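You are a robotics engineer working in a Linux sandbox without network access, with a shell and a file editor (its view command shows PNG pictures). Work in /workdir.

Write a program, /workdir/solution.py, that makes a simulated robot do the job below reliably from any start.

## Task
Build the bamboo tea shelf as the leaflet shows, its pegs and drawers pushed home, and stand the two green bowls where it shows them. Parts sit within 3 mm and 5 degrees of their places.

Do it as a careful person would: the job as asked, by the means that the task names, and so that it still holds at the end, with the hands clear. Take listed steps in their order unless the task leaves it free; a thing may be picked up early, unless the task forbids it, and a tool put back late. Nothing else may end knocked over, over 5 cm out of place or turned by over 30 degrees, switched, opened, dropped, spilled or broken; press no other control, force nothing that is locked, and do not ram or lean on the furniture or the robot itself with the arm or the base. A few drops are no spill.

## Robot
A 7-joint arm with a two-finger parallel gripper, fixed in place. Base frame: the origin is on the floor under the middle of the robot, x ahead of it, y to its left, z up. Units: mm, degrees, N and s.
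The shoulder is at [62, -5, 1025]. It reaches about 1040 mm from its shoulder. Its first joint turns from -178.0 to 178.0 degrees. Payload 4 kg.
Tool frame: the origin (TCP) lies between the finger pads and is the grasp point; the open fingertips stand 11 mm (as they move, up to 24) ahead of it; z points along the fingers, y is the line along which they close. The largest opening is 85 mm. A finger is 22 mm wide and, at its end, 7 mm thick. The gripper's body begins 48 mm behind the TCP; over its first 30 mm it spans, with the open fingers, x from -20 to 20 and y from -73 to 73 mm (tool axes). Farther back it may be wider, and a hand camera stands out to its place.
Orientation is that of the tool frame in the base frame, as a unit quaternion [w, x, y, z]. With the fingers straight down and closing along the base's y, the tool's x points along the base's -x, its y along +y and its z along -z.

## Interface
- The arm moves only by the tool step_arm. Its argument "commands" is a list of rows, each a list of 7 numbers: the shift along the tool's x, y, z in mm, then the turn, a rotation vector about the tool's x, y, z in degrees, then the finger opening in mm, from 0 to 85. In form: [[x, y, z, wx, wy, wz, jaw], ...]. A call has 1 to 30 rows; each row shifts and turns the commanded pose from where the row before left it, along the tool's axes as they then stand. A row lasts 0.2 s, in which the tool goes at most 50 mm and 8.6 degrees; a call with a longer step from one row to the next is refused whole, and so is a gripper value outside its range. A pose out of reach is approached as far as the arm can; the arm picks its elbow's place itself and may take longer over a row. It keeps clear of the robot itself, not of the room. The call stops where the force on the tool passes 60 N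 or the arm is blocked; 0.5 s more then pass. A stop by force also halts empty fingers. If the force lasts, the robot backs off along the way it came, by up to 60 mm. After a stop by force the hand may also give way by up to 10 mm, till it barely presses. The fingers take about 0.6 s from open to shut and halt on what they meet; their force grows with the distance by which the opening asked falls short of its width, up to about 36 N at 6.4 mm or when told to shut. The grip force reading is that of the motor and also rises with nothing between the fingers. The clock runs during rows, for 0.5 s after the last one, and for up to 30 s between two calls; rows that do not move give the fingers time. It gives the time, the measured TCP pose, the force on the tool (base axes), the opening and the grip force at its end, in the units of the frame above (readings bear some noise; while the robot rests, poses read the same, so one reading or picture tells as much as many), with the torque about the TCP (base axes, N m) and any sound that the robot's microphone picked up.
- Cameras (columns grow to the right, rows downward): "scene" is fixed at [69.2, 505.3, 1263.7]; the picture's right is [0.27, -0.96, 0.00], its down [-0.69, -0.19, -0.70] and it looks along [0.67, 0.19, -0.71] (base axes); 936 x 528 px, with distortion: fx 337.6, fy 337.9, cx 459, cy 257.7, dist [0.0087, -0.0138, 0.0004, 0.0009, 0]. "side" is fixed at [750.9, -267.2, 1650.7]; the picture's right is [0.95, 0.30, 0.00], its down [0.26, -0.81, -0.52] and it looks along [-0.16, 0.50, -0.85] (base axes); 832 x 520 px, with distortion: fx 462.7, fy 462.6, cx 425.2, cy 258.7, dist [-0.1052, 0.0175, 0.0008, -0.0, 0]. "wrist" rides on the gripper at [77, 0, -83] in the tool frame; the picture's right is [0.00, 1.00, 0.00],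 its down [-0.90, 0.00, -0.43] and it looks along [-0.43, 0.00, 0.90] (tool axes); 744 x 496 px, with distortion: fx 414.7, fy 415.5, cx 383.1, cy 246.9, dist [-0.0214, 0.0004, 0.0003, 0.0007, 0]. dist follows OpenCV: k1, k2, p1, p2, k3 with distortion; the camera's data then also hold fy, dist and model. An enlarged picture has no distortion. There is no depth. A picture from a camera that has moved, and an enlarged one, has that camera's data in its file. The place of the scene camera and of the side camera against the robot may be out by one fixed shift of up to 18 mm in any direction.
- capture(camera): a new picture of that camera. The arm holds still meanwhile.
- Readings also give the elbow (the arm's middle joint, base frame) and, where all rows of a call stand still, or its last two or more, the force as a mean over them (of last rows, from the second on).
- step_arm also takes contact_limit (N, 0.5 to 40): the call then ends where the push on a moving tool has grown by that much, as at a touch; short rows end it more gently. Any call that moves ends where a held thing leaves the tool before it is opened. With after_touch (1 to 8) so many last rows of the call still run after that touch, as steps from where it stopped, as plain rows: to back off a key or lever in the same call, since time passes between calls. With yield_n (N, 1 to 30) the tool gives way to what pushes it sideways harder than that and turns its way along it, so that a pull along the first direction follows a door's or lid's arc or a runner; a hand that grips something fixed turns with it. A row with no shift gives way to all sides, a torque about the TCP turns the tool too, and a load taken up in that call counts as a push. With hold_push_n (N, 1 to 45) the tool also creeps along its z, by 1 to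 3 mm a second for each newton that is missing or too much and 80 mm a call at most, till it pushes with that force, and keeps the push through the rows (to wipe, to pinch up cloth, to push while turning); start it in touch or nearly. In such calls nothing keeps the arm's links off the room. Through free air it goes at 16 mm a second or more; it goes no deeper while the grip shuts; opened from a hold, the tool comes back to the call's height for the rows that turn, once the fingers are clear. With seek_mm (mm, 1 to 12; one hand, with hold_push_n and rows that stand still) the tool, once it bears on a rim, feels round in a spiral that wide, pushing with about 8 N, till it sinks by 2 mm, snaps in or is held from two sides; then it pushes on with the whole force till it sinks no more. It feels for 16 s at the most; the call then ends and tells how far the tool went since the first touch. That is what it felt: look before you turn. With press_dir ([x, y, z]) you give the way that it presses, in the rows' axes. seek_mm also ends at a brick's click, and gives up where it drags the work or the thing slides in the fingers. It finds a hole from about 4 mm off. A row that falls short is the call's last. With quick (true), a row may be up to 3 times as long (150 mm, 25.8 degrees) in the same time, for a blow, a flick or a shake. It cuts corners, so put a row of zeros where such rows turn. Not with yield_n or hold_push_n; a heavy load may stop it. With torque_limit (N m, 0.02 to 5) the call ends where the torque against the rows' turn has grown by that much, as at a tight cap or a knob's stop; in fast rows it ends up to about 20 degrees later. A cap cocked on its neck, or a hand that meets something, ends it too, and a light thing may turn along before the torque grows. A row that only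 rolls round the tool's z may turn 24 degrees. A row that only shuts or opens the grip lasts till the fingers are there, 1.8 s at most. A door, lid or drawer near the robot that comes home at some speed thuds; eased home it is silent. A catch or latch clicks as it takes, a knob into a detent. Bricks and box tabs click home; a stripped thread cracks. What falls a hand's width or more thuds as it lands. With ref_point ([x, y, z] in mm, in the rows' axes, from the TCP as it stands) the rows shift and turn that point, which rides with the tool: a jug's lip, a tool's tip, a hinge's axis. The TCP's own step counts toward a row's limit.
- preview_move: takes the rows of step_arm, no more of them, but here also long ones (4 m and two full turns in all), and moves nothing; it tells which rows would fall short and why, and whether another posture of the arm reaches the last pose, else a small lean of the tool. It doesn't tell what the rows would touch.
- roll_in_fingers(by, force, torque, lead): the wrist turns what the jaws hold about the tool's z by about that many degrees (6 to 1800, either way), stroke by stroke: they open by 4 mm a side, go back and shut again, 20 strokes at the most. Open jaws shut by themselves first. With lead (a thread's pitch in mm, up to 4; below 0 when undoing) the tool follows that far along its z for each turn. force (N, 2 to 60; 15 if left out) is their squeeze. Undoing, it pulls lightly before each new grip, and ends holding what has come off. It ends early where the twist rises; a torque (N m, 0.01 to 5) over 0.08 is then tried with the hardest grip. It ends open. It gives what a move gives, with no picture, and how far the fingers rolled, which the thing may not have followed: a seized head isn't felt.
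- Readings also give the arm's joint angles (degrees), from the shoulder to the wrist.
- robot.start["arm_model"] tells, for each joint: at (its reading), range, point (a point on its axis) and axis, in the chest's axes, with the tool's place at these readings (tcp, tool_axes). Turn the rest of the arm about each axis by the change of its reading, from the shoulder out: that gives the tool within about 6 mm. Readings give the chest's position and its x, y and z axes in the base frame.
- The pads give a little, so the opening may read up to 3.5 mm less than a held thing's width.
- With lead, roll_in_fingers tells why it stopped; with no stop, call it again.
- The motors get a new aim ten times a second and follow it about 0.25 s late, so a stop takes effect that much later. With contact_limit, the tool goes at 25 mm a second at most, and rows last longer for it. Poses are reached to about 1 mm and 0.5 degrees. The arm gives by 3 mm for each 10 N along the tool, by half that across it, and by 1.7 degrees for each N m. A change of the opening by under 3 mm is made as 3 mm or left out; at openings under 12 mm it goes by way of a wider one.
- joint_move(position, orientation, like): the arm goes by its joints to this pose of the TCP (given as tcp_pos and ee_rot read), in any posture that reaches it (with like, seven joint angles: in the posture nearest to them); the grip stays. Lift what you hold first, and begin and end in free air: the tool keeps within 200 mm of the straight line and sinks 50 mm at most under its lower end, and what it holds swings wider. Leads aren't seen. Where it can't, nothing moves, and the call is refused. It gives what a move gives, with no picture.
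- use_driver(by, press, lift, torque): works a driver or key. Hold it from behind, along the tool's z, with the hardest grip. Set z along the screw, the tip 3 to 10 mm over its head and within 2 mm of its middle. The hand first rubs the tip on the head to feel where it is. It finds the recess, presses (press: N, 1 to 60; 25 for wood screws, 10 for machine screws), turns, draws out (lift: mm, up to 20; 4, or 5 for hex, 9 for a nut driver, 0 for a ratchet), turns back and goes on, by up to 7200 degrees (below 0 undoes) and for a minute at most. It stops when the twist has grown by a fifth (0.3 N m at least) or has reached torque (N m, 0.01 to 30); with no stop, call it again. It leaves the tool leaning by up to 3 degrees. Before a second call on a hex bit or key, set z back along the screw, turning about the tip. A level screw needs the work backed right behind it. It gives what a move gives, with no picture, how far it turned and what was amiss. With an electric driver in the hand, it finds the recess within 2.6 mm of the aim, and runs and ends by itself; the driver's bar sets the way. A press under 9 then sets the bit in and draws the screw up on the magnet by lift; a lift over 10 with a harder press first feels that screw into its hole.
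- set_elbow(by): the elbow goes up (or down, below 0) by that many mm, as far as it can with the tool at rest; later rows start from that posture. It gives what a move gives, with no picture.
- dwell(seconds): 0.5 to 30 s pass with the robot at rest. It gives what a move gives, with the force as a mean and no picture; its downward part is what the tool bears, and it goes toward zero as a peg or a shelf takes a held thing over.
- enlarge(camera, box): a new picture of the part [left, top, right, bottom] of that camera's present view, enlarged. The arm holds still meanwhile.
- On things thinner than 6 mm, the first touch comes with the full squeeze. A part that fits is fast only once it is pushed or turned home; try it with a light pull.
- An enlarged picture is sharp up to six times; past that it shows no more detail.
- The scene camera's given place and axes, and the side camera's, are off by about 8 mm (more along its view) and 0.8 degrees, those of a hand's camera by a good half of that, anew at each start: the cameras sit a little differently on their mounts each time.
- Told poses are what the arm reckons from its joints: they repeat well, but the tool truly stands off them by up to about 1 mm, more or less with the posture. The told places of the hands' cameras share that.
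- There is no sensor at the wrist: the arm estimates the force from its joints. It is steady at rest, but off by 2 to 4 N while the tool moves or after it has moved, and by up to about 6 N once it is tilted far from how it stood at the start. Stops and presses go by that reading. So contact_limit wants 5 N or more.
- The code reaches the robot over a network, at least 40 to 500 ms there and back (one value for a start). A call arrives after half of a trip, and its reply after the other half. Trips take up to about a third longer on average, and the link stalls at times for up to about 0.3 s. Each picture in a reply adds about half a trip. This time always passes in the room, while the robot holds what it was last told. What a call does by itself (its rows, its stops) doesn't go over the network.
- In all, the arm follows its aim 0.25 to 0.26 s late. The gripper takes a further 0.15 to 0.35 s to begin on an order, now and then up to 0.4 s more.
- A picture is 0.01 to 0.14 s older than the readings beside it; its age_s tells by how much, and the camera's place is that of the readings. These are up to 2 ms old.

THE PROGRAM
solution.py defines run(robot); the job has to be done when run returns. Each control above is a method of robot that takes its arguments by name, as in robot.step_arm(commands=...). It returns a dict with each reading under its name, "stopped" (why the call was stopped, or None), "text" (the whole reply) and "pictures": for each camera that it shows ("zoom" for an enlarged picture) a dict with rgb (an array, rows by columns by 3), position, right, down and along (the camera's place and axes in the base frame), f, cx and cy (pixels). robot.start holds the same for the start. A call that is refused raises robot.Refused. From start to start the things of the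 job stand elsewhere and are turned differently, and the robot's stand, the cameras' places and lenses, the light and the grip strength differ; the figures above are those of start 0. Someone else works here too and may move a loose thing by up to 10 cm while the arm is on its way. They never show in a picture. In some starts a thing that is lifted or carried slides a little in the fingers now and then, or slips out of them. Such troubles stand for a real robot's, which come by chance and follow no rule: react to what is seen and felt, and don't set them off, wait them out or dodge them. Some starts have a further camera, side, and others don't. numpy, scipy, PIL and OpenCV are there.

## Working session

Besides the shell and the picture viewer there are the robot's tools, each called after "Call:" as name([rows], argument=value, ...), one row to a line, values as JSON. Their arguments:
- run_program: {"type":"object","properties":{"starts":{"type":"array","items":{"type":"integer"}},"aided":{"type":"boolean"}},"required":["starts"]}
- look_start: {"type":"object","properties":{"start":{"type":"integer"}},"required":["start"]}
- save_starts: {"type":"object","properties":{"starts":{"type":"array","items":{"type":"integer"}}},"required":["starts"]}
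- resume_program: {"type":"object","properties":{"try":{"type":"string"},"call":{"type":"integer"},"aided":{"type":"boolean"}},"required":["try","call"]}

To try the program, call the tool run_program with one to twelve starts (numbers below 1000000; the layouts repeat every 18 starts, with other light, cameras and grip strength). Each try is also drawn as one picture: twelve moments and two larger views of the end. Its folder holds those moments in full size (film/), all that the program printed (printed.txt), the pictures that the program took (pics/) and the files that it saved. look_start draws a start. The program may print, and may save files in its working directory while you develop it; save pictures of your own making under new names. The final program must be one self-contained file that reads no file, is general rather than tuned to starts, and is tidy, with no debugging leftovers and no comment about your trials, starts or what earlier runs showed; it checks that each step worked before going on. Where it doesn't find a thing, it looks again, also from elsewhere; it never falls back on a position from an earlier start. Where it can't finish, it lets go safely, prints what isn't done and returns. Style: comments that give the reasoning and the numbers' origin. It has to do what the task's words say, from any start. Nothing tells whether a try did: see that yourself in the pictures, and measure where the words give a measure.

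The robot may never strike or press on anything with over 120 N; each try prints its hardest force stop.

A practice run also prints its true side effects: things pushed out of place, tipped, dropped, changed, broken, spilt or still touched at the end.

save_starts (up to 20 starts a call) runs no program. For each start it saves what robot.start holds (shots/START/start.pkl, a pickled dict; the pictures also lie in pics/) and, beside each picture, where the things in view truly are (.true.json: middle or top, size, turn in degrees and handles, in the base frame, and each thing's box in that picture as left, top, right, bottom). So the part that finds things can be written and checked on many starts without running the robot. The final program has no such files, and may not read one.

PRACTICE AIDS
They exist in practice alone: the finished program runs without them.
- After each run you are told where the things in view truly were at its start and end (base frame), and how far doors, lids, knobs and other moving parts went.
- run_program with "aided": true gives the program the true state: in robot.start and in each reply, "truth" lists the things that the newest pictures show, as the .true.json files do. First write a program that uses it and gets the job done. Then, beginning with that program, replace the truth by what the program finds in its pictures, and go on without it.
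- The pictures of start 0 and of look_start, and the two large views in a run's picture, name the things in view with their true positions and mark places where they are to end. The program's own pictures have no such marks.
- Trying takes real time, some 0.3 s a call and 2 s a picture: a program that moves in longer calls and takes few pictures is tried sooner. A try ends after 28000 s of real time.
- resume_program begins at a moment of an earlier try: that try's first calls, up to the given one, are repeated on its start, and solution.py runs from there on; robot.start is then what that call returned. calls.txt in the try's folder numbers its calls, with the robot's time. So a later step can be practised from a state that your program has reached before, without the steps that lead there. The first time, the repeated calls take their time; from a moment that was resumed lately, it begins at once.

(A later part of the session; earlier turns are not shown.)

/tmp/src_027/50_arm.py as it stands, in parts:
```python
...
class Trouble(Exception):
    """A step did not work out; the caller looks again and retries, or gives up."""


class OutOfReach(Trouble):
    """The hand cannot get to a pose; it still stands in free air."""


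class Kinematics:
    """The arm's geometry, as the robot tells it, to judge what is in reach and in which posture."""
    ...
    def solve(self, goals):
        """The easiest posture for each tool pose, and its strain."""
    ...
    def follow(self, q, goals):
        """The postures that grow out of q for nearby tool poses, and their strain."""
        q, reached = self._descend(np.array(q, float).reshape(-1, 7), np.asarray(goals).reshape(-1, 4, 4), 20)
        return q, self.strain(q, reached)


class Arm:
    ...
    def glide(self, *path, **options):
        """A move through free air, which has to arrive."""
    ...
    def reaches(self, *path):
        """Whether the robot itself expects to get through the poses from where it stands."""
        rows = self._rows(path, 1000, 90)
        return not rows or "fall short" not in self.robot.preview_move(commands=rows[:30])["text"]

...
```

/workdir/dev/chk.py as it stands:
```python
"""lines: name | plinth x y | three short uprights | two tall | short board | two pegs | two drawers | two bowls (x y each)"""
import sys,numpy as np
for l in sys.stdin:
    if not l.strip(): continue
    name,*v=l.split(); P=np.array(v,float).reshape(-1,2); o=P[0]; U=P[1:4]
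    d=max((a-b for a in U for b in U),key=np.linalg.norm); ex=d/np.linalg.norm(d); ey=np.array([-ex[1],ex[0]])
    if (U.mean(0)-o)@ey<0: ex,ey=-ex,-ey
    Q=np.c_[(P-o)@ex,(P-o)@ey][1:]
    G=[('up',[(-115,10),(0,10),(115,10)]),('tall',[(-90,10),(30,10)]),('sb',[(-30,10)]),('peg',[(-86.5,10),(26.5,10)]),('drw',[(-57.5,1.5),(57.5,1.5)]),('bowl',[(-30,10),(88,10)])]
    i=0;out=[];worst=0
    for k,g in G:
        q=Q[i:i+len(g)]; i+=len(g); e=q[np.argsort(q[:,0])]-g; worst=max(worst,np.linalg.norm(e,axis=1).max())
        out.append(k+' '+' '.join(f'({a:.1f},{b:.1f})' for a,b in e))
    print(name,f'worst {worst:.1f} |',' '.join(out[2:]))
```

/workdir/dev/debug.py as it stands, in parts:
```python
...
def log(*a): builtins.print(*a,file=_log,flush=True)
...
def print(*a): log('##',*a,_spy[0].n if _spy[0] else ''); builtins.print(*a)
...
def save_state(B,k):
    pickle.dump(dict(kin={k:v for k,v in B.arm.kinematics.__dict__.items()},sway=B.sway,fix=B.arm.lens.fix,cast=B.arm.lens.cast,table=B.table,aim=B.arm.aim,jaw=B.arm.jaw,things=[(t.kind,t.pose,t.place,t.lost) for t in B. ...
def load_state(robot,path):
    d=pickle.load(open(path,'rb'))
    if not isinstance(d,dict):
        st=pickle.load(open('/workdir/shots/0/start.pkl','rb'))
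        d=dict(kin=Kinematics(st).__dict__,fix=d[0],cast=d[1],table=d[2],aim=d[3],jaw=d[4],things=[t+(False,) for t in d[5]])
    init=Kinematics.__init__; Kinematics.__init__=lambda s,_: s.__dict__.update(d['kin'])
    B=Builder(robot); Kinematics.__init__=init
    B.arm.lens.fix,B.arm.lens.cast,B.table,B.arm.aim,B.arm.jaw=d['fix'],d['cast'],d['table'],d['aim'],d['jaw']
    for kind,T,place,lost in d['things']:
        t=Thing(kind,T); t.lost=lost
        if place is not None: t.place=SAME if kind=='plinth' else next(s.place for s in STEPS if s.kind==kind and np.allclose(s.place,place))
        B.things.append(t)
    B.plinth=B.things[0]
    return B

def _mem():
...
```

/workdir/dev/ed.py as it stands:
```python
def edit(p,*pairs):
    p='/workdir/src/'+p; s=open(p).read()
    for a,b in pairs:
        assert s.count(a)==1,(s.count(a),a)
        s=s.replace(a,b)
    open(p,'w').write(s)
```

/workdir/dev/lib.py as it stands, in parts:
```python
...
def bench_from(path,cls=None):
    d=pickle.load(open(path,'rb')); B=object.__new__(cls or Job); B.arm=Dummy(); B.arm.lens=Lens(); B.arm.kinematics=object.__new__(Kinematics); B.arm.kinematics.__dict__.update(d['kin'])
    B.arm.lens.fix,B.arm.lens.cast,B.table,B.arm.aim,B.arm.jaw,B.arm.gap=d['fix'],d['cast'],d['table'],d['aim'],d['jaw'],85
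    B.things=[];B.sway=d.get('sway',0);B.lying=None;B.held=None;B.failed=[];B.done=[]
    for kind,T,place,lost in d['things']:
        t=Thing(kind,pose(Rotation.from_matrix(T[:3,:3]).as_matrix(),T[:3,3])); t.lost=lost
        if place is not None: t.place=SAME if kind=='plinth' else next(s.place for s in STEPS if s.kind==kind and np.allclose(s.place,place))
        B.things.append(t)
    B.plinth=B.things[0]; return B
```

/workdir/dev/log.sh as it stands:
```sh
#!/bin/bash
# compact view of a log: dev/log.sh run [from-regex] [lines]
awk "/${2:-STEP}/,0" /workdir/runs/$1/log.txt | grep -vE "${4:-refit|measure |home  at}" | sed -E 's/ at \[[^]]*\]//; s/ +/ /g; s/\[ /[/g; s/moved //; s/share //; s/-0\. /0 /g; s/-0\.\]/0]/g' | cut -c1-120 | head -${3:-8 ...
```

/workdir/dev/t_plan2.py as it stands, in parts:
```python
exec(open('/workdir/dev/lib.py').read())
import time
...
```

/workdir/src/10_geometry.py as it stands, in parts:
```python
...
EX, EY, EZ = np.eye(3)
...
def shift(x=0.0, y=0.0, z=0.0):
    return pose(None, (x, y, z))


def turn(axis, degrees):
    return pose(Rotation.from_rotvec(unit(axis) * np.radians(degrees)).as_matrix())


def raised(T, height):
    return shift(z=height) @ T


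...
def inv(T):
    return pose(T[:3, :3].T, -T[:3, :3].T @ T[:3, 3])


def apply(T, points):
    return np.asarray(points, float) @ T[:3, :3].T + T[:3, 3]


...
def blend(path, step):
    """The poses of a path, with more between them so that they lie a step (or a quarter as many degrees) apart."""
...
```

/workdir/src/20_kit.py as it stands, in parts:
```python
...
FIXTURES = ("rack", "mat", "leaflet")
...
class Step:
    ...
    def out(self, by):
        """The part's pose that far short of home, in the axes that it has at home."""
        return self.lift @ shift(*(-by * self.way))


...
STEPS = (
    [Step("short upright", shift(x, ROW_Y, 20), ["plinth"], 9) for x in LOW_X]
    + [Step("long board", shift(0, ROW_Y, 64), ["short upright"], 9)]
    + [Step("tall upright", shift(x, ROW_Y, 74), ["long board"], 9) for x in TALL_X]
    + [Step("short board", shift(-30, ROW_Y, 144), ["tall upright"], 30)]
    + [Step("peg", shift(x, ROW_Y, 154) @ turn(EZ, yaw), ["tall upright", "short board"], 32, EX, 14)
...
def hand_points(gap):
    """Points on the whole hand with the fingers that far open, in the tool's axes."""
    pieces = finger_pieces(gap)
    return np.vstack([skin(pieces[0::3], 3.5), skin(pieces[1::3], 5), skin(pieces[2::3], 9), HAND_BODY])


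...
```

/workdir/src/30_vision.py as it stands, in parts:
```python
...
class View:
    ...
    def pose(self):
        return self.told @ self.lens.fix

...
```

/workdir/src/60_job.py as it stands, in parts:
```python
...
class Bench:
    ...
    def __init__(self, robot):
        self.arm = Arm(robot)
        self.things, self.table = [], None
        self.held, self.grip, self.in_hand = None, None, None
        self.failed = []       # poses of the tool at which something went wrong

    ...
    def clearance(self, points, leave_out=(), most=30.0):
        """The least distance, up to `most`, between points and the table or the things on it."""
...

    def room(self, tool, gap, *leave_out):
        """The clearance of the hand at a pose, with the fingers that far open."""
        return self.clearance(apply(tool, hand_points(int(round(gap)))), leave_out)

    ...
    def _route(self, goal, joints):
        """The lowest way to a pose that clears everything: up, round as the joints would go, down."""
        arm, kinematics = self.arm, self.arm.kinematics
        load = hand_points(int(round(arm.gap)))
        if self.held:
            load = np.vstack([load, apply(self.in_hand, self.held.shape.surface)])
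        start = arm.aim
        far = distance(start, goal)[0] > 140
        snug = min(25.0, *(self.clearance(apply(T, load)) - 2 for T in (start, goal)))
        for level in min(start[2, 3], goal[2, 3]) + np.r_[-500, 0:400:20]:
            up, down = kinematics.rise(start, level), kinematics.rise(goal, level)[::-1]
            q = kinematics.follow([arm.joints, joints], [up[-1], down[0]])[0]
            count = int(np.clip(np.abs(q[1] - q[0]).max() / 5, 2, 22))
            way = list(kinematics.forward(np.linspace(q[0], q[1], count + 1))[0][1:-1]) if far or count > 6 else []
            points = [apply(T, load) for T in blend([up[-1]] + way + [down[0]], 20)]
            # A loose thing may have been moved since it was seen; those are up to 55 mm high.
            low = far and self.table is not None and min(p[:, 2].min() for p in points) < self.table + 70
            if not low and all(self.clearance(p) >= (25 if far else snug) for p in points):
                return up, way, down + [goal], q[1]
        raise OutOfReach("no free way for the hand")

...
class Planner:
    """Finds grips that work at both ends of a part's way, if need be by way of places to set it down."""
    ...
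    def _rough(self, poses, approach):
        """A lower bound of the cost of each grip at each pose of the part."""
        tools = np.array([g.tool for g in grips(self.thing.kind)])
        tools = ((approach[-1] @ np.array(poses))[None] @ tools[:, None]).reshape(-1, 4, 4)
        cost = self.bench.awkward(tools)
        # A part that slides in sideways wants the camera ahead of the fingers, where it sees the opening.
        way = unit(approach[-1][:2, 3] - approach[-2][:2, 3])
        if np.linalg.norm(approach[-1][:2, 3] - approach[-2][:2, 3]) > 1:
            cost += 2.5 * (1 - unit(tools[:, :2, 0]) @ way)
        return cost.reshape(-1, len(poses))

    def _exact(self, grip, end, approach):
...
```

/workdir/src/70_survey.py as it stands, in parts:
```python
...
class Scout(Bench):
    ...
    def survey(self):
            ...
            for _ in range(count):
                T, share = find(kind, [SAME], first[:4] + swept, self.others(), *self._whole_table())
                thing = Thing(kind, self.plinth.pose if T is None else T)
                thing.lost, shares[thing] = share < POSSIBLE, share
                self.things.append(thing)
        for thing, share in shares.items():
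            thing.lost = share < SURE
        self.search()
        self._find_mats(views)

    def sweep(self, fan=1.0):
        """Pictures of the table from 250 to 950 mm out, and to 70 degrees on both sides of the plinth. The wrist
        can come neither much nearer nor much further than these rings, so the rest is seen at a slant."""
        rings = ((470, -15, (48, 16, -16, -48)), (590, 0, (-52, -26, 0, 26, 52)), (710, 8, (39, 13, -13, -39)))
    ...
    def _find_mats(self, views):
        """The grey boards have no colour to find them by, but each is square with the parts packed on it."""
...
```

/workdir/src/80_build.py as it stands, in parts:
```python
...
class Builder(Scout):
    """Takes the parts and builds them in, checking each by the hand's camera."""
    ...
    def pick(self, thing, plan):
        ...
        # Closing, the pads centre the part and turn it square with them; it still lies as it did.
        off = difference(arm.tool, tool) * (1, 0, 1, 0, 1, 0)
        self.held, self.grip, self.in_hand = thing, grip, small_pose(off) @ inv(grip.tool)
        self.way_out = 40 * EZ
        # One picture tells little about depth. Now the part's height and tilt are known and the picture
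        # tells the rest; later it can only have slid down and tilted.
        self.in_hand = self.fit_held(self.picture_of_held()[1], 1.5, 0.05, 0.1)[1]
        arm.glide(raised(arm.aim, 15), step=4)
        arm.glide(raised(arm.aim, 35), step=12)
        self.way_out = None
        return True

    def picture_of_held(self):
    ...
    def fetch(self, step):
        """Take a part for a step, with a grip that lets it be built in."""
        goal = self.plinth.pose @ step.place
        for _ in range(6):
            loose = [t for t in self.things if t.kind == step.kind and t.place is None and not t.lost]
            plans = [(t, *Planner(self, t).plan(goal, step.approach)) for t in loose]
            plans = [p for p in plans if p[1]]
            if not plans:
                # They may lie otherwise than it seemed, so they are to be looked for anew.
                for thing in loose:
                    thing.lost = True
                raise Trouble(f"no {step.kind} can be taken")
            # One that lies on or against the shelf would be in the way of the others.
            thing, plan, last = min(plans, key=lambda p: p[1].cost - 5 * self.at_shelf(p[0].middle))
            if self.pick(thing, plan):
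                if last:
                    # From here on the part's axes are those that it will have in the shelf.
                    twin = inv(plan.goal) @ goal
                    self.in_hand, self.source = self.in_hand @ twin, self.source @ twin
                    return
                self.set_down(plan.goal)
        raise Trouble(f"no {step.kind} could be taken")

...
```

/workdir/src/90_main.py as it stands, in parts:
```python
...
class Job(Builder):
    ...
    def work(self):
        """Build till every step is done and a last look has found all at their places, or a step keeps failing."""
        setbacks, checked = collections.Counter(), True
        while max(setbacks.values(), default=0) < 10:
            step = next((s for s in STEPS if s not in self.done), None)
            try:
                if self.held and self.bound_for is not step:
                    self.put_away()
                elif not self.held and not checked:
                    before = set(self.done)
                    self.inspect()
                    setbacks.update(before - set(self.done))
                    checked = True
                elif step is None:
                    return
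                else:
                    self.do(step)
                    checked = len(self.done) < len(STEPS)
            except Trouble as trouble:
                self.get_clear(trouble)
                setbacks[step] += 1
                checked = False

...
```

```bash
cd /workdir; dev/log.sh 028_start28 "STEP 9" 200 "refit|measure |home  at|fit[0-9]+ (frame|fit_held|home|way_left)" | cut -c1-170 | head -90
```

```text
STEP 9 drawer 452 t 435
 PICK drawer [351. -630. 756.] cost 3.2 grip [0. -51. 38.] 14 [0 0.9 0.5] lean 30 30 452
 fit202 fitted drawer [-1.4 -1. 0.1 0. 0.2 -0.2] 0.89 n 911 pic 455
 fit203 fitted drawer [1. -0.1 0.5 0 0. 0. ] 0.89 n 912 pic 458
 [466] STOP stopped in row 8: the held thing left the tool; the commanded pose is now the measured one
## Trouble: the part left the fingers. 466
 [467] step_arm: ['heard: thud, thud']
## The drawer has slipped out of the fingers. 467
INSPECT 467
 MEASURE peg [-0.7 0.1 -0.5 0.8 -1.6 -0.5]
 MEASURE peg [-0.2 -0.8 -0.7 -1.3 -0.9 0.7]
 fit224 fitted drawer [0.5 1.6 -1.8 -1.2 0.8 0. ] 0.85 n 1019 pic 485
 SEARCH 488 [('drawer', 0.5, None)]
 fit225 fitted drawer [-0.8 -2.3 2.9 1.2 -0.4 0. ] 0.85 n 1364 pic 509
 fit226 fitted bowl [-1. 0.2 -1. -0.2 0.9 -0.9] 0.98 n 105 pic 494
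 fit227 fitted bowl [1.4 -1.3 -0.2 -1.8 -2.4 0.4] 0.89 n 102 pic 521
 fit228 fitted drawer [-0.3 1. -0.4 -0.1 0.2 0.1] 0.85 n 1188 pic 546
 fit229 fitted bowl [-0.2 -0.4 0. -0.7 0.2 -0.9] 0.90 n 114 pic 534
 fit230 fitted bowl [-3.3 0.3 -0.3 0.6 5. -0.4] 0.84 n 45 pic 558
 after inspect: done [0, 1, 2, 3, 4, 5, 6, 7, 8] lost ['drawer']
STEP 9 drawer 567 t 524
 PICK drawer [628. -517. 759.] cost 6.5 grip [-33. -26. 47.] 5 [0.9 0 0.3] lean 17 20 567
 fit231 fitted drawer [-1. 0. -2.2 -0.5 -0.1 -0.2] 0.84 n 781 pic 570
 fit232 fitted drawer [-0.2 -1.2 0.2 0. 0. 0. ] 0.83 n 782 pic 573
## Trouble: the fingers did not close on the drawer. 577
INSPECT 579
 MEASURE peg [-0.8 0. -0.5 0.7 -1.5 -0.5]
 MEASURE peg [-0.2 -0.8 -0.4 -1.4 -1. 0.7]
 SEARCH 600 [('drawer', 0.5, None), ('drawer', 0.5, None)]
 SEARCH 612 [('drawer', np.float64(0.9), (array([719., -554., 748.]), 0)), ('drawer', 0.5, None)]
 fit252 fitted drawer [-0.2 -0.8 2.5 -0.3 -0.5 -0.1] 0.82 n 882 pic 634
 fit253 fitted bowl [0 -0.1 -0.6 0.3 -0.1 -1.3] 0.98 n 107 pic 619
 fit254 fitted bowl [3.1 -0.1 0.3 -0.7 -4.4 0.1] 0.85 n 100 pic 646
 fit255 fitted drawer [-0.2 0.7 -1. 0.1 1.5 0.4] 0.81 n 758 pic 671
 fit256 fitted bowl [-0.3 -0.6 0.3 -1.3 0.5 -2.4] 0.86 n 119 pic 659
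 fit257 fitted bowl [-2.7 0.7 -0.1 1.8 4.1 -0.1] 0.91 n 48 pic 683
 after inspect: done [0, 1, 2, 3, 4, 5, 6, 7, 8] lost ['drawer']
STEP 9 drawer 692 t 629
 PICK drawer [719. -554. 750.] cost 6.7 grip [-35. -26. 46.] 5 [0.9 0 0.5] lean 29 30 692
 fit258 fitted drawer [-0.6 0.1 -1.8 -0.3 -1.3 -0.4] 0.88 n 738 pic 695
 fit259 fitted drawer [-0.5 -1.2 0.7 0. 0 0 ] 0.89 n 738 pic 698
 [709] STOP touch
 PICK drawer [571. 185. 767.] cost 4.8 grip [0. -51. 38.] 14 [0 0.9 0.5] lean 30 30 712
 fit262 fitted drawer [-0.9 2.9 -4.3 1.7 4.2 -1. ] 0.91 n 915 pic 715
 fit263 fitted bowl [0.6 0.3 2.6 0.3 -1.7 0. ] 0.96 n 195 pic 715
 fit264 fitted drawer [-0.8 -0.2 -0.1 0 0. 0 ] 0.91 n 913 pic 718
 way_left [-0.9 -49.2 1. -0.1 1.7 -0.1] F [-2.8 0.7 -1.8]
 way_left [-0.8 -40.1 0.5 -1.4 0.4 0 ] F [-3. 0.9 -0.3]
 MEASURE drawer [-0.3 -39.6 -2.3 0.4 0.1 -0.1]
 MEASURE drawer [0.4 0.1 1.4 0.2 -1.4 -0.6]
STEP 10 drawer 761 t 721
## Trouble: no drawer can be taken. 761
INSPECT 762
 MEASURE peg [-0.8 0 -0.4 0.5 -1. -0.3]
 MEASURE peg [-0.3 -0.9 -0.5 -1.4 -1.1 0.7]
 MEASURE drawer [-0.3 0.1 0.4 0.1 0.4 0. ]
 SEARCH 784 [('drawer', 0.5, None)]
 fit334 fitted bowl [0.3 0.5 -0.1 1.2 -0.5 -0.5] 0.98 n 105 pic 791
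 fit335 fitted bowl [2.3 -1. -1.9 -2. -3. -0.2] 0.87 n 102 pic 818
 fit336 fitted bowl [-0.4 -0.9 -0.2 -1.7 0.6 -1.2] 0.87 n 116 pic 831
 fit337 fitted bowl [-3.2 0.7 -0.6 1.8 4.4 0.4] 0.92 n 49 pic 855
 after inspect: done [0, 1, 2, 3, 4, 5, 6, 7, 8, 9] lost ['drawer']
STEP 10 drawer 864 t 806
## Trouble: no drawer can be taken. 864
INSPECT 865
 MEASURE peg [-0.7 0 -0.7 0.3 -1. -0.2]
 MEASURE peg [-0.3 -0.8 -0.5 -1.5 -1.1 0.7]
 MEASURE drawer [-0.7 0.5 0.2 0.5 0.7 0.3]
 SEARCH 886 [('drawer', 0.5, None)]
 fit368 fitted bowl [0.6 1. 0.4 1.7 -1. 2. ] 0.97 n 106 pic 893
 fit369 fitted bowl [2.1 0. -0.8 -0.7 -2.3 0.7] 0.83 n 106 pic 920
 fit370 fitted bowl [-0.1 -1.6 -0.6 -2.5 0.1 -1.4] 0.91 n 105 pic 933
 fit371 fitted bowl [-2.2 -0.6 1. 0 3.4 0.2] 0.82 n 46 pic 957
 after inspect: done [0, 1, 2, 3, 4, 5, 6, 7, 8, 9] lost ['drawer']
STEP 10 drawer 966 t 885
## Trouble: no drawer can be taken. 966
INSPECT 967
 MEASURE peg [-0.7 0. -0.3 0.8 -1.2 -0.4]
 MEASURE peg [-0.3 -0.8 -0.6 -1.1 -0.8 0.6]
 MEASURE drawer [-0.3 0.3 0.4 0.2 0.4 0. ]
 SEARCH 988 [('drawer', 0.5, None)]
 fit402 fitted bowl [-0.2 1.5 0.5 2.4 0.3 -0.1] 0.98 n 105 pic 995
 fit403 fitted bowl [2.2 0.8 -0.3 0.3 -3.3 -0.1] 0.82 n 103 pic 1022
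 fit404 fitted bowl [0.4 -0.3 0.3 -0.5 -0.6 1.5] 0.89 n 104 pic 1035
 fit405 fitted bowl [-2.3 -0.4 0.3 0.3 3. 0.3] 0.85 n 46 pic 1059
 after inspect: done [0, 1, 2, 3, 4, 5, 6, 7, 8, 9] lost ['drawer']
STEP 10 drawer 1068 t 961
## Trouble: no drawer can be taken. 1068
INSPECT 1069
 MEASURE peg [-0.8 0. -0.5 0.6 -0.8 -0.4]
```

View /workdir/runs/028_start28/film.png

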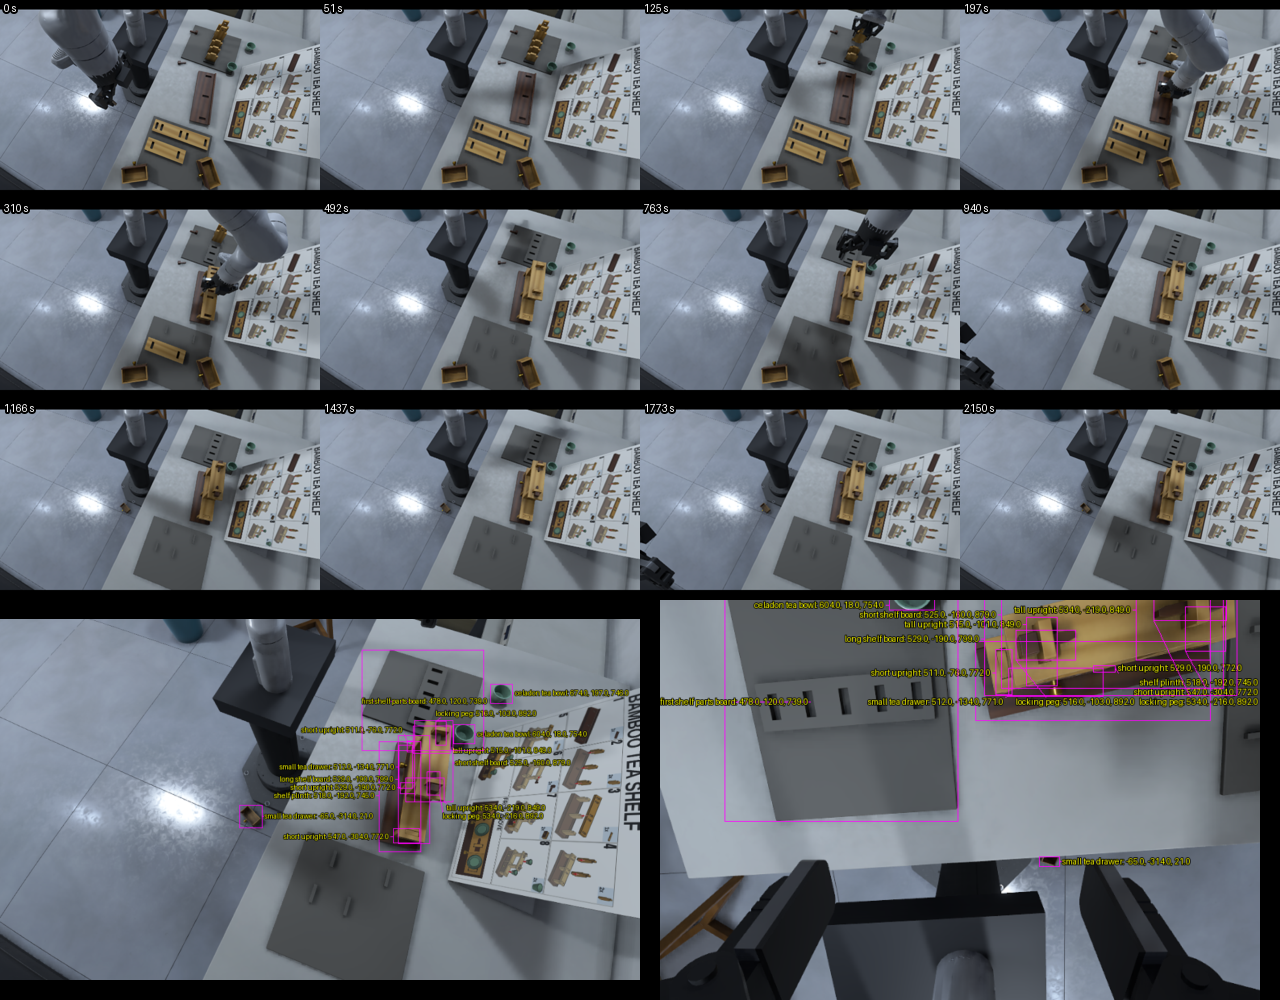

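```bash
cd /workdir; grep -E "^(45[8-9]|46[0-8]) " runs/028_start28/moves.txt | sed -E 's/q=\[[^]]*\]//; s/M=\[[^]]*\]//' | cut -c1-190; echo; dev/log.sh 028_start40 "STEP 9" 30 "refit|measure |home  at|fit[0-9]+ " | cut -c1-150; echo; cat /tmp/slips.py | head -30; echo; grep -B12 -h "left the tool" runs/02[3-8]*/log.txt | grep -E "PICK|left the tool" | cut -c1-140; grep -c "" /dev/null; grep -l "left the tool" runs/02[3-8]*/log.txt
```

```text
458 capture rows=0 {} t=None p=None q=None F=None M=None gap=None gf=None j=None 
459 step_arm rows=3 {} t=773.3 p=[319.6, -575.9, 808.4]  F=[-2.7, 1.3, 0.1]  gap=31.6 gf=0.0 j=[-62.3, 43.8, 9.0, 99.7, -56.6, 12.5, 61.2] 
460 step_arm rows=8 {'contact_limit': 8} t=775.6 p=[329.3, -592.9, 774.2]  F=[-3.8, 1.3, 0.4]  gap=31.6 gf=0.0 j=[-64.3, 49.1, 5.6, 96.0, -57.5, 9.8, 62.6] 
461 step_arm rows=1 {} t=777.0 p=[329.1, -592.7, 774.2]  F=[-3.9, 1.3, 0.6]  gap=14.8 gf=39.2 j=[-64.3, 49.1, 5.5, 96.0, -57.5, 9.8, 62.6] 
462 capture rows=0 {} t=None p=None q=None F=None M=None gap=None gf=None j=None 
463 step_arm rows=4 {} t=778.9 p=[329.6, -592.7, 789.8]  F=[-3.2, -0.6, -2.5]  gap=14.8 gf=39.7 j=[-62.1, 47.5, 9.0, 95.9, -56.3, 12.6, 60.1] 
464 step_arm rows=3 {} t=780.3 p=[330.1, -592.6, 824.0]  F=[-2.4, -0.5, -1.3]  gap=14.8 gf=39.9 j=[-57.2, 44.3, 16.8, 95.4, -54.9, 19.0, 56.4] 
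465 preview_move rows=19 {} t=None p=None q=None F=None M=None gap=None gf=None j=None 
466 step_arm rows=20 {} t=782.9 p=[358.1, -469.7, 854.8]  F=[-2.7, -0.9, 0.8]  gap=0.0 gf=28.2 j=[-59.6, 33.3, 7.2, 108.5, -51.5, 21.2, 70.3] STOP
467 step_arm rows=9 {} t=785.5 p=[358.1, -469.5, 884.7]  F=[-2.7, 0.8, -1.2]  gap=0.0 gf=28.9 j=[-56.3, 30.2, 11.8, 107.0, -46.9, 26.1, 64.5] 
468 preview_move rows=22 {} t=None p=None q=None F=None M=None gap=None gf=None j=None 

STEP 9 drawer 432 t 401
 PICK drawer [315. -555. 758.] cost 3.5 grip [0. -51. 38.] 14 [0 0.9 0.5] lean 28 30 432
 FOLLOW drawer 0.91 [0.1 -1.5 -2.6 -3.2 -0.6 -0.2] 449
 way_left [-0.2 -50.3 -0.2 -0.5 -1.5 0. ] F [1.1 0.3 1.2]
 way_left [-0.4 -40.8 0.4 -0.2 -0.2 0. ] F [1.2 -0.3 0.5]
 MEASURE drawer [-0.8 -41.3 -1.7 -0.6 0. -0.1]
 MEASURE drawer [-0.2 -0.2 0.3 -0.4 0.3 0.1]
STEP 10 drawer 483 t 460
 PICK drawer [567. -539. 756.] cost 2.4 grip [50. -2. 52.] 3.5 [0. -0.9 0.3] lean 13 20 483
 [497] STOP stopped in row 1: the held thing left the tool; the commanded pose is now the measured one
## Trouble: the part left the fingers. 497
## The drawer has slipped out of the fingers. 498
INSPECT 498
 MEASURE peg [-0.6 0.6 -0.3 -1.3 -0.6 -0.4]
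 MEASURE peg [-0.2 -0.3 -0.4 -1.6 -1. 0.6]
 MEASURE drawer [-0.2 -0.1 -0.3 -0.2 0.4 0.2]
 SEARCH 519 [('drawer', np.float64(0.93), (array([584., -534., 754.]), 7))]
 after inspect: done [0, 1, 2, 3, 4, 5, 6, 7, 8, 9] lost []
STEP 10 drawer 519 t 488
 PICK drawer [584. -534. 754.] cost 2.3 grip [50. -2. 52.] 3.5 [0. 0.9 -0.3] lean 14 20 519
## Trouble: the fingers did not close on the drawer. 529
INSPECT 531
 MEASURE peg [-0.6 0.6 -0.5 -1.3 -0.8 -0.4]
 MEASURE peg [-0.3 -0.2 -0.7 -0.9 -0.9 0.7]
 MEASURE drawer [0.2 -0.2 -0.3 -0.7 0.2 -0.1]
 SEARCH 552 [('drawer', np.float64(0.85), (array([640., -600., 750.]), 1))]
 after inspect: done [0, 1, 2, 3, 4, 5, 6, 7, 8, 9] lost []
STEP 10 drawer 552 t 513
 PICK drawer [640. -600. 750.] cost 3.1 grip [50. 1. 50.] 3.5 [0. 0.9 -0.5] lean 31 30 552
 [569] STOP touch

import glob,re,numpy as np,sys
for f in sorted(glob.glob('/workdir/runs/0[12][0-9]_start*/log.txt')):
    if f.split('/')[3]<'019': continue
    kind=None;out=[];skip=False;n=0
    for l in open(f):
        if 'PICK' in l: kind=l.split('PICK ')[1].split(' [')[0]; first=True; skip=False; n+=1
        if 'Trouble' in l:
            skip=True
            if 'left the' in l or 'pads' in l or 'show in' in l: out.append('TROUBLE '+kind+' '+l[11:40].strip())
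        m=re.search(r'fit_held.*moved \[(.*)\] share (\S+) n \d+ pic (\d+)',l)
        if m and not skip:
            d=np.array(m[1].split(),float)
            if first: first=False; continue
            if (abs(d[2])>1.5 or abs(d[4])>3 or abs(d[0])>1.5) and float(m[2])>0.75: out.append(f'{kind} x{d[0]} z{d[2]} t{d[4]} s{m[2]} @{m[3]}')
    print(f.split('/')[3],n,'; '.join(out))

  PICK peg [343. 184. 746.] cost -0.2 grip [-12.   0.  28.] 16 [ 1. -0.  0.] lean 1 0 278
   [296] STOP stopped in row 13: the held thing left the tool; the commanded pose is now the measured one
  PICK short upright [487. 178. 770.] cost -0.3 grip [-0.  0. 39.] 56 [-1.  0. -0.] lean 0 0 82
   [94] STOP stopped in row 3: the held thing left the tool; the commanded pose is now the measured one
  PICK tall upright [488. 317. 793.] cost -0.3 grip [-0.  0. 65.] 56 [-1.  0. -0.] lean 0 0 217
   [232] STOP stopped in row 11: the held thing left the tool; the commanded pose is now the measured one
  PICK peg [351. 288. 746.] cost -0.1 grip [-12.   0.  28.] 16 [ 1. -0.  0.] lean 0 0 379
   [397] STOP stopped in row 19: the held thing left the tool; the commanded pose is now the measured one
  PICK long board [659. 160. 754.] cost 0.3 grip [  0.   0. -13.] 56 [1. 0. 0.] lean 0 0 147
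   [164] STOP stopped in row 3: the held thing left the tool; the commanded pose is now the measured one
  PICK peg [313. 141. 737.] cost 1.7 grip [-8.  0. 35.] 16 [ 1. -0.  0.] lean 1 0 356
   [373] STOP stopped in row 15: the held thing left the tool; the commanded pose is now the measured one
  PICK drawer [ 351. -630.  756.] cost 3.2 grip [  0. -51.  38.] 14 [-0.   0.9  0.5] lean 30 30 452
   [466] STOP stopped in row 8: the held thing left the tool; the commanded pose is now the measured one
  PICK drawer [ 567. -539.  756.] cost 2.4 grip [50. -2. 52.] 3.5 [ 0.  -0.9  0.3] lean 13 20 483
   [497] STOP stopped in row 1: the held thing left the tool; the commanded pose is now the measured one
0
runs/023_start10/log.txt
runs/026_start19/log.txt
runs/026_start21/log.txt
runs/028_start27/log.txt
runs/028_start28/log.txt
runs/028_start40/log.txt
```

```bash
cd /workdir; cat > /tmp/e.py <<'EOF'
exec(open('/workdir/dev/ed.py').read())
edit('50_arm.py',
('''    """A step did not work out; the caller looks again and retries, or gives up."""
''','''    """A step did not work out; the caller looks again and retries, or gives up."""
    weight = 1


class Missing(Trouble):
    """A part is nowhere to be had; a search of the whole table is not repeated as often as other things are."""
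    weight = 4
'''))
edit('60_job.py',
('''        self.things, self.table = [], None
''','''        self.things, self.table = [], None
        self.outline = None    # the lines round all things as they first lay; the table reaches at least that far
'''),
('''    def room(self, tool, gap, *leave_out):
''','''    def edge_risk(self, point):
        """From 0 well inside the outline to 1 on it: a part that falls can tumble on for about 150 mm."""
        return max(0.0, 1 + (self.outline @ np.r_[point[:2], 1]).max() / 150)

    def load(self):
        """Points on the hand and on what it holds, in the tool's axes."""
        points = hand_points(int(round(self.arm.gap)))
        return np.vstack([points, apply(self.in_hand, self.held.shape.surface)]) if self.held else points

    def room(self, tool, gap, *leave_out):
'''),
('''        load = hand_points(int(round(arm.gap)))
        if self.held:
            load = np.vstack([load, apply(self.in_hand, self.held.shape.surface)])
        start = arm.aim
''','''        start, load = arm.aim, self.load()
'''),
('''        return cost.reshape(-1, len(poses))
''','''        risk = np.array([self.bench.edge_risk(apply(T, self.thing.shape.middle)) for T in poses])
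        return cost.reshape(-1, len(poses)) + 2 * (risk - risk.min())
'''))
edit('70_survey.py',
('''        self._find_mats(views)

''','''        self._find_mats(views)
        corners = np.vstack([apply(t.pose, t.shape.corners) for t in self.things if not t.lost])
        self.outline = ConvexHull(corners[:, :2]).equations

'''))
edit('80_build.py',
('''        arm.glide(raised(arm.aim, 35), step=12)
        self.way_out = None
        return True
''','''        self.carry_inward()
        self.way_out = None
        return True

    def carry_inward(self):
        """Lift the held part clear. One that lay near the table's edge is brought in over the table as it rises,
        as far as there is room."""
        arm, load = self.arm, self.load()
        middle = apply(arm.aim @ self.in_hand, self.held.shape.middle)
        snug = min(15.0, self.clearance(apply(arm.aim, load)) - 2)
        ways = [np.zeros(3)] + [apply(turn(EZ, a), (r, 0, 0)) for a in range(0, 360, 30) for r in (50, 100, 150)]
        for way in sorted(ways, key=lambda w: self.edge_risk(middle + w) + np.linalg.norm(w) / 400):
            path = [raised(arm.aim, 10), shift(*way[:2], 35) @ arm.aim]
            if not way.any() or (all(self.clearance(apply(T, load)) >= snug for T in blend(path, 15))
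                                 and arm.kinematics.follow(arm.joints, path[-1])[1][0] < 4 and arm.reaches(*path)):
                return arm.glide(*path, step=25)
'''),
('''raise Trouble(f"no {step.kind} can be taken")''','''raise Missing(f"no {step.kind} can be taken")'''))
edit('90_main.py',('setbacks[step] += 1','setbacks[step] += trouble.weight'))
EOF
python3 /tmp/e.py
python3 - <<'EOF'
import re
p='/workdir/dev/debug.py'; s=open(p).read()
s=s.replace("sway=B.sway,fix","outline=B.outline,sway=B.sway,fix")
s=s.replace("    B.plinth=B.things[0]\n    return B","    B.plinth=B.things[0]\n    B.outline=d['outline'] if d.get('outline') is not None else ConvexHull(np.vstack([apply(t.pose,t.shape.corners) for t in B.things])[:,:2]).equations\n    return B")
s+='''
_ci=Builder.carry_inward
def _ci2(self):
    a=self.arm.aim[:3,3].copy(); m=lambda: round(self.edge_risk(apply(self.arm.aim@self.in_hand,self.held.shape.middle)),2); r=m(); _ci(self); log('   INWARD',self.held.kind,np.round(self.arm.aim[:3,3]-a),r,'->',m())
Builder.carry_inward=_ci2
'''
open(p,'w').write(s)
p='/workdir/dev/lib.py'; s=open(p).read()
s=s.replace("    B.plinth=B.things[0]; return B","    B.outline=d['outline'] if d.get('outline') is not None else ConvexHull(np.vstack([apply(t.pose,t.shape.corners) for t in B.things])[:,:2]).equations\n    B.plinth=B.things[0]; return B")
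open(p,'w').write(s)
EOF
cat > /tmp/t1.py <<'EOF'
exec(open('/workdir/dev/lib.py').read())
import time
for D in ('028_start28','028_start40','028_start27','026_start21'):
    B0=bench_from(f'/workdir/runs/{D}/state0.pkl'); print(D,[t.kind for t in B0.things if t.kind in FIXTURES])
    for k in (0,3,4,6,7,8,9,10,11):
        f=f'/workdir/runs/{D}/state{k}.pkl'
        if not os.path.exists(f): continue
        B=bench_from(f); B.outline=B0.outline; step=STEPS[k]; goal=B.plinth.pose@step.place
        plans=[(t,*Planner(B,t).plan(goal,step.approach)) for t in B.things if t.kind==step.kind and t.place is None and not t.lost]
        plans=[p for p in plans if p[1]]
        if not plans: continue
        t,plan,last=min(plans,key=lambda p:p[1].cost)
        B.held,B.grip,B.in_hand=t,plan.grip,inv(plan.grip.tool); a=B.arm; a.aim=raised(plan.start@plan.grip.tool,15); a.gap=plan.grip.width; a.joints=a.kinematics.solve([a.aim])[0][0]
        a.reaches=lambda *p:True; out=[]; a.glide=lambda *p,**k: out.append(p[-1]); t0=time.time(); B.carry_inward()
        w=out[0][:3,3]-a.aim[:3,3]; print('  ',k,t.kind,np.round(t.middle),last,np.round(w),round(B.edge_risk(t.middle),2),'->',round(B.edge_risk(t.middle+w),2),round(time.time()-t0,1), '' if last else np.round(plan.goal[:3,3]))
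EOF
python3 /tmp/t1.py
```

```text
028_start28 ['leaflet', 'rack', 'mat']
   0 short upright [489. 120. 769.] True [ 43. -25.  35.] 0.14 -> 0.0 0.0 
   3 long board [ 475. -412.  752.] True [ 0.  0. 35.] 0.0 -> 0.0 0.0 
   4 tall upright [489. 212. 793.] True [ 43. -25.  35.] 0.75 -> 0.58 0.2 
   6 short board [ 437. -504.  751.] True [ 0.  0. 35.] 0.1 -> 0.1 0.0 
   7 peg [345. 184. 748.] True [130. -75.  35.] 0.84 -> 0.06 0.1 
   8 peg [352. -42. 739.] True [130.  75.  35.] 0.75 -> 0.0 0.1 
   9 drawer [ 351. -630.  756.] True [ 75. 130.  35.] 0.66 -> 0.17 0.0 
028_start40 ['leaflet', 'rack', 'mat']
   0 short upright [437.  78. 771.] True [ 0.  0. 35.] 0.0 -> 0.0 0.0 
   3 long board [ 391. -360.  752.] True [ 0.  0. 35.] 0.03 -> 0.03 0.0 
   4 tall upright [438. 217. 794.] True [  0. -50.  35.] 0.44 -> 0.11 0.0 
   6 short board [ 355. -452.  752.] True [43. 25. 35.] 0.33 -> 0.03 0.0 
   7 peg [290. -22. 740.] True [ 0.  0. 35.] 0.81 -> 0.81 0.1 
   8 peg [376. 182. 746.] True [ 43. -25.  35.] 0.33 -> 0.04 0.0 
   9 drawer [ 315. -555.  758.] True [ 75. 130.  35.] 0.66 -> 0.08 0.1 
   10 drawer [ 567. -539.  756.] False [-50.  87.  35.] 0.73 -> 0.09 0.0 [524. 178. 739.]
   11 bowl [524.  81. 755.] True [ 0.  0. 35.] 0.0 -> 0.0 0.0 
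028_start27 ['leaflet', 'rack', 'mat']
   0 short upright [481. 220. 769.] True [ 43. -25.  35.] 0.13 -> 0.0 0.3 
   3 long board [ 455. -318.  752.] True [ 0.  0. 35.] 0.0 -> 0.0 0.0 
   4 tall upright [476. 313. 793.] True [-43. -25.  35.] 0.75 -> 0.6 0.2 
   6 short board [ 396. -398.  751.] True [ 43. -25.  35.] 0.23 -> 0.0 0.0 
   7 peg [422. 230. 746.] True [ 43. -25.  35.] 0.25 -> 0.04 0.0 
   8 peg [313. 141. 737.] True [150.   0.  35.] 0.93 -> 0.0 0.0 
   9 drawer [ 352. -526.  757.] True [ 75. 130.  35.] 0.66 -> 0.02 0.0 
   10 drawer [ 689. -404.  749.] False [-50.  87.  35.] 0.66 -> 0.02 0.0 [ 420. -486.  738.]
   11 bowl [592. 209. 754.] True [-25. -43.  35.] 0.13 -> 0.0 0.0 
026_start21 ['leaflet', 'rack', 'mat']
   0 short upright [328. 505. 772.] True [ 0.  0. 35.] 0.0 -> 0.0 0.0 
   3 long board [659. 160. 754.] True [ 0.  0. 35.] 0.0 -> 0.0 0.0 
   4 tall upright [263. 570. 796.] True [ 43. -25.  35.] 0.45 -> 0.12 0.0 
   6 short board [689.  66. 754.] True [ 0.  0. 35.] 0.07 -> 0.07 0.0 
   7 peg [208. 455. 749.] True [87. 50. 35.] 0.72 -> 0.07 0.0 
   8 peg [291. 361. 748.] True [50. 87. 35.] 0.73 -> 0.1 0.0 
   9 drawer [730. -94. 760.] False [  0. 150.  35.] 0.73 -> 0.14 0.0 [363. 593. 740.]
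   10 drawer [847. 205. 757.] False [-100.    0.   35.] 0.57 -> 0.0 0.0 [360. 589. 740.]
   11 bowl [439. 508. 757.] True [ 0.  0. 35.] 0.0 -> 0.0 0.0 
```

```bash
cd /workdir; cat > /tmp/e.py <<'EOF'
exec(open('/workdir/dev/ed.py').read())
edit('80_build.py',
('''        snug = min(15.0, self.clearance(apply(arm.aim, load)) - 2)
''',''),
('>= snug for T in blend(path, 15))','> 10 for T in blend(path, 15))'))
EOF
python3 /tmp/e.py; python3 dev/chk.py <<'EOF'
40 461 -124 531 -216 470 -119 409 -21 485 -144 422 -43 453 -93 484 -141 423 -45 432 -74 493 -172 454 -94 517 -193
56 467 -209 457 -324 496 -97 477 -211 472 -240 492 -122 482 -181 492 -126 472 -237 479 -152 459 -265 481 -182 462 -297
23 463 -236 469 -120 478 -350 474 -235 471 -145 475 -264 473 -205 471 -148 476 -261 463 -177 466 -292 473 -205 477 -323
27 518 -85 528 30 528 -200 528 -85 529 5 529 -115 529 -55 528 2 529 -111 520 -27 519 -142 529 -54 528 -172
EOF
grep -hE "SEARCH|^survey" runs/028*/log.txt | cut -c1-200 | head -20; dev/build.sh dev/debug.py dev/resume.py dev/exp5.py
```

```text
40 worst 0.9 | sb (-0.5,-0.3) peg (-0.6,-0.3) (0.1,0.5) drw (-0.3,0.4) (0.2,0.2) bowl (0.9,-0.0) (0.2,0.9)
56 worst 1.3 | sb (-0.1,0.0) peg (0.5,0.6) (0.2,-0.3) drw (-0.7,0.7) (-1.0,0.1) bowl (1.0,-0.8) (-0.4,-0.0)
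23 worst 2.3 | sb (-0.6,1.2) peg (-1.1,1.4) (-1.0,2.0) drw (-1.5,0.8) (-1.4,-0.7) bowl (-0.6,1.2) (-0.5,0.6)
27 worst 1.4 | sb (0.0,1.0) peg (-0.5,0.0) (-0.5,1.0) drw (-0.5,0.5) (-0.5,-0.5) bowl (-1.0,1.0) (-1.0,0.0)
  SEARCH 78 [('bowl', 0.5, None)]
  SEARCH 130 [('bowl', np.float64(0.95), (array([516., 144., 754.]), 0))]
survey 130 MB 836 137 [ 1.57 -2.02 -1.09  0.22  0.13 -0.61] ['leaflet', 'rack', 'mat']
  SEARCH 674 [('bowl', np.float64(0.97), (array([513.,  71., 755.]), 1))]
survey 67 MB 622 98 [-3.15 -2.52 -4.32  0.07  0.37  0.06] ['leaflet', 'rack', 'mat']
  SEARCH 395 [('peg', np.float64(0.78), (array([447.,  52., 739.]), 2))]
survey 66 MB 622 100 [ 4.57  1.08  4.87 -0.12 -0.33 -0.22] ['leaflet', 'rack', 'mat']
  SEARCH 488 [('drawer', 0.5, None)]
  SEARCH 600 [('drawer', 0.5, None), ('drawer', 0.5, None)]
  SEARCH 612 [('drawer', np.float64(0.9), (array([ 719., -554.,  748.]), 0)), ('drawer', 0.5, None)]
  SEARCH 784 [('drawer', 0.5, None)]
  SEARCH 886 [('drawer', 0.5, None)]
  SEARCH 988 [('drawer', 0.5, None)]
  SEARCH 1090 [('drawer', 0.5, None)]
  SEARCH 1192 [('drawer', 0.5, None)]
  SEARCH 1294 [('drawer', 0.5, None)]
survey 66 MB 586 98 [ 1.66  3.57 -2.44  0.27  0.09  0.01] ['leaflet', 'rack', 'mat']
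  SEARCH 519 [('drawer', np.float64(0.93), (array([ 584., -534.,  754.]), 7))]
  SEARCH 552 [('drawer', np.float64(0.85), (array([ 640., -600.,  750.]), 1))]
survey 66 MB 615 99 [ 1.87 -1.86 -4.88  0.32 -0.39  0.04] ['leaflet', 'rack', 'mat']
built
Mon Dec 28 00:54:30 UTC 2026
```

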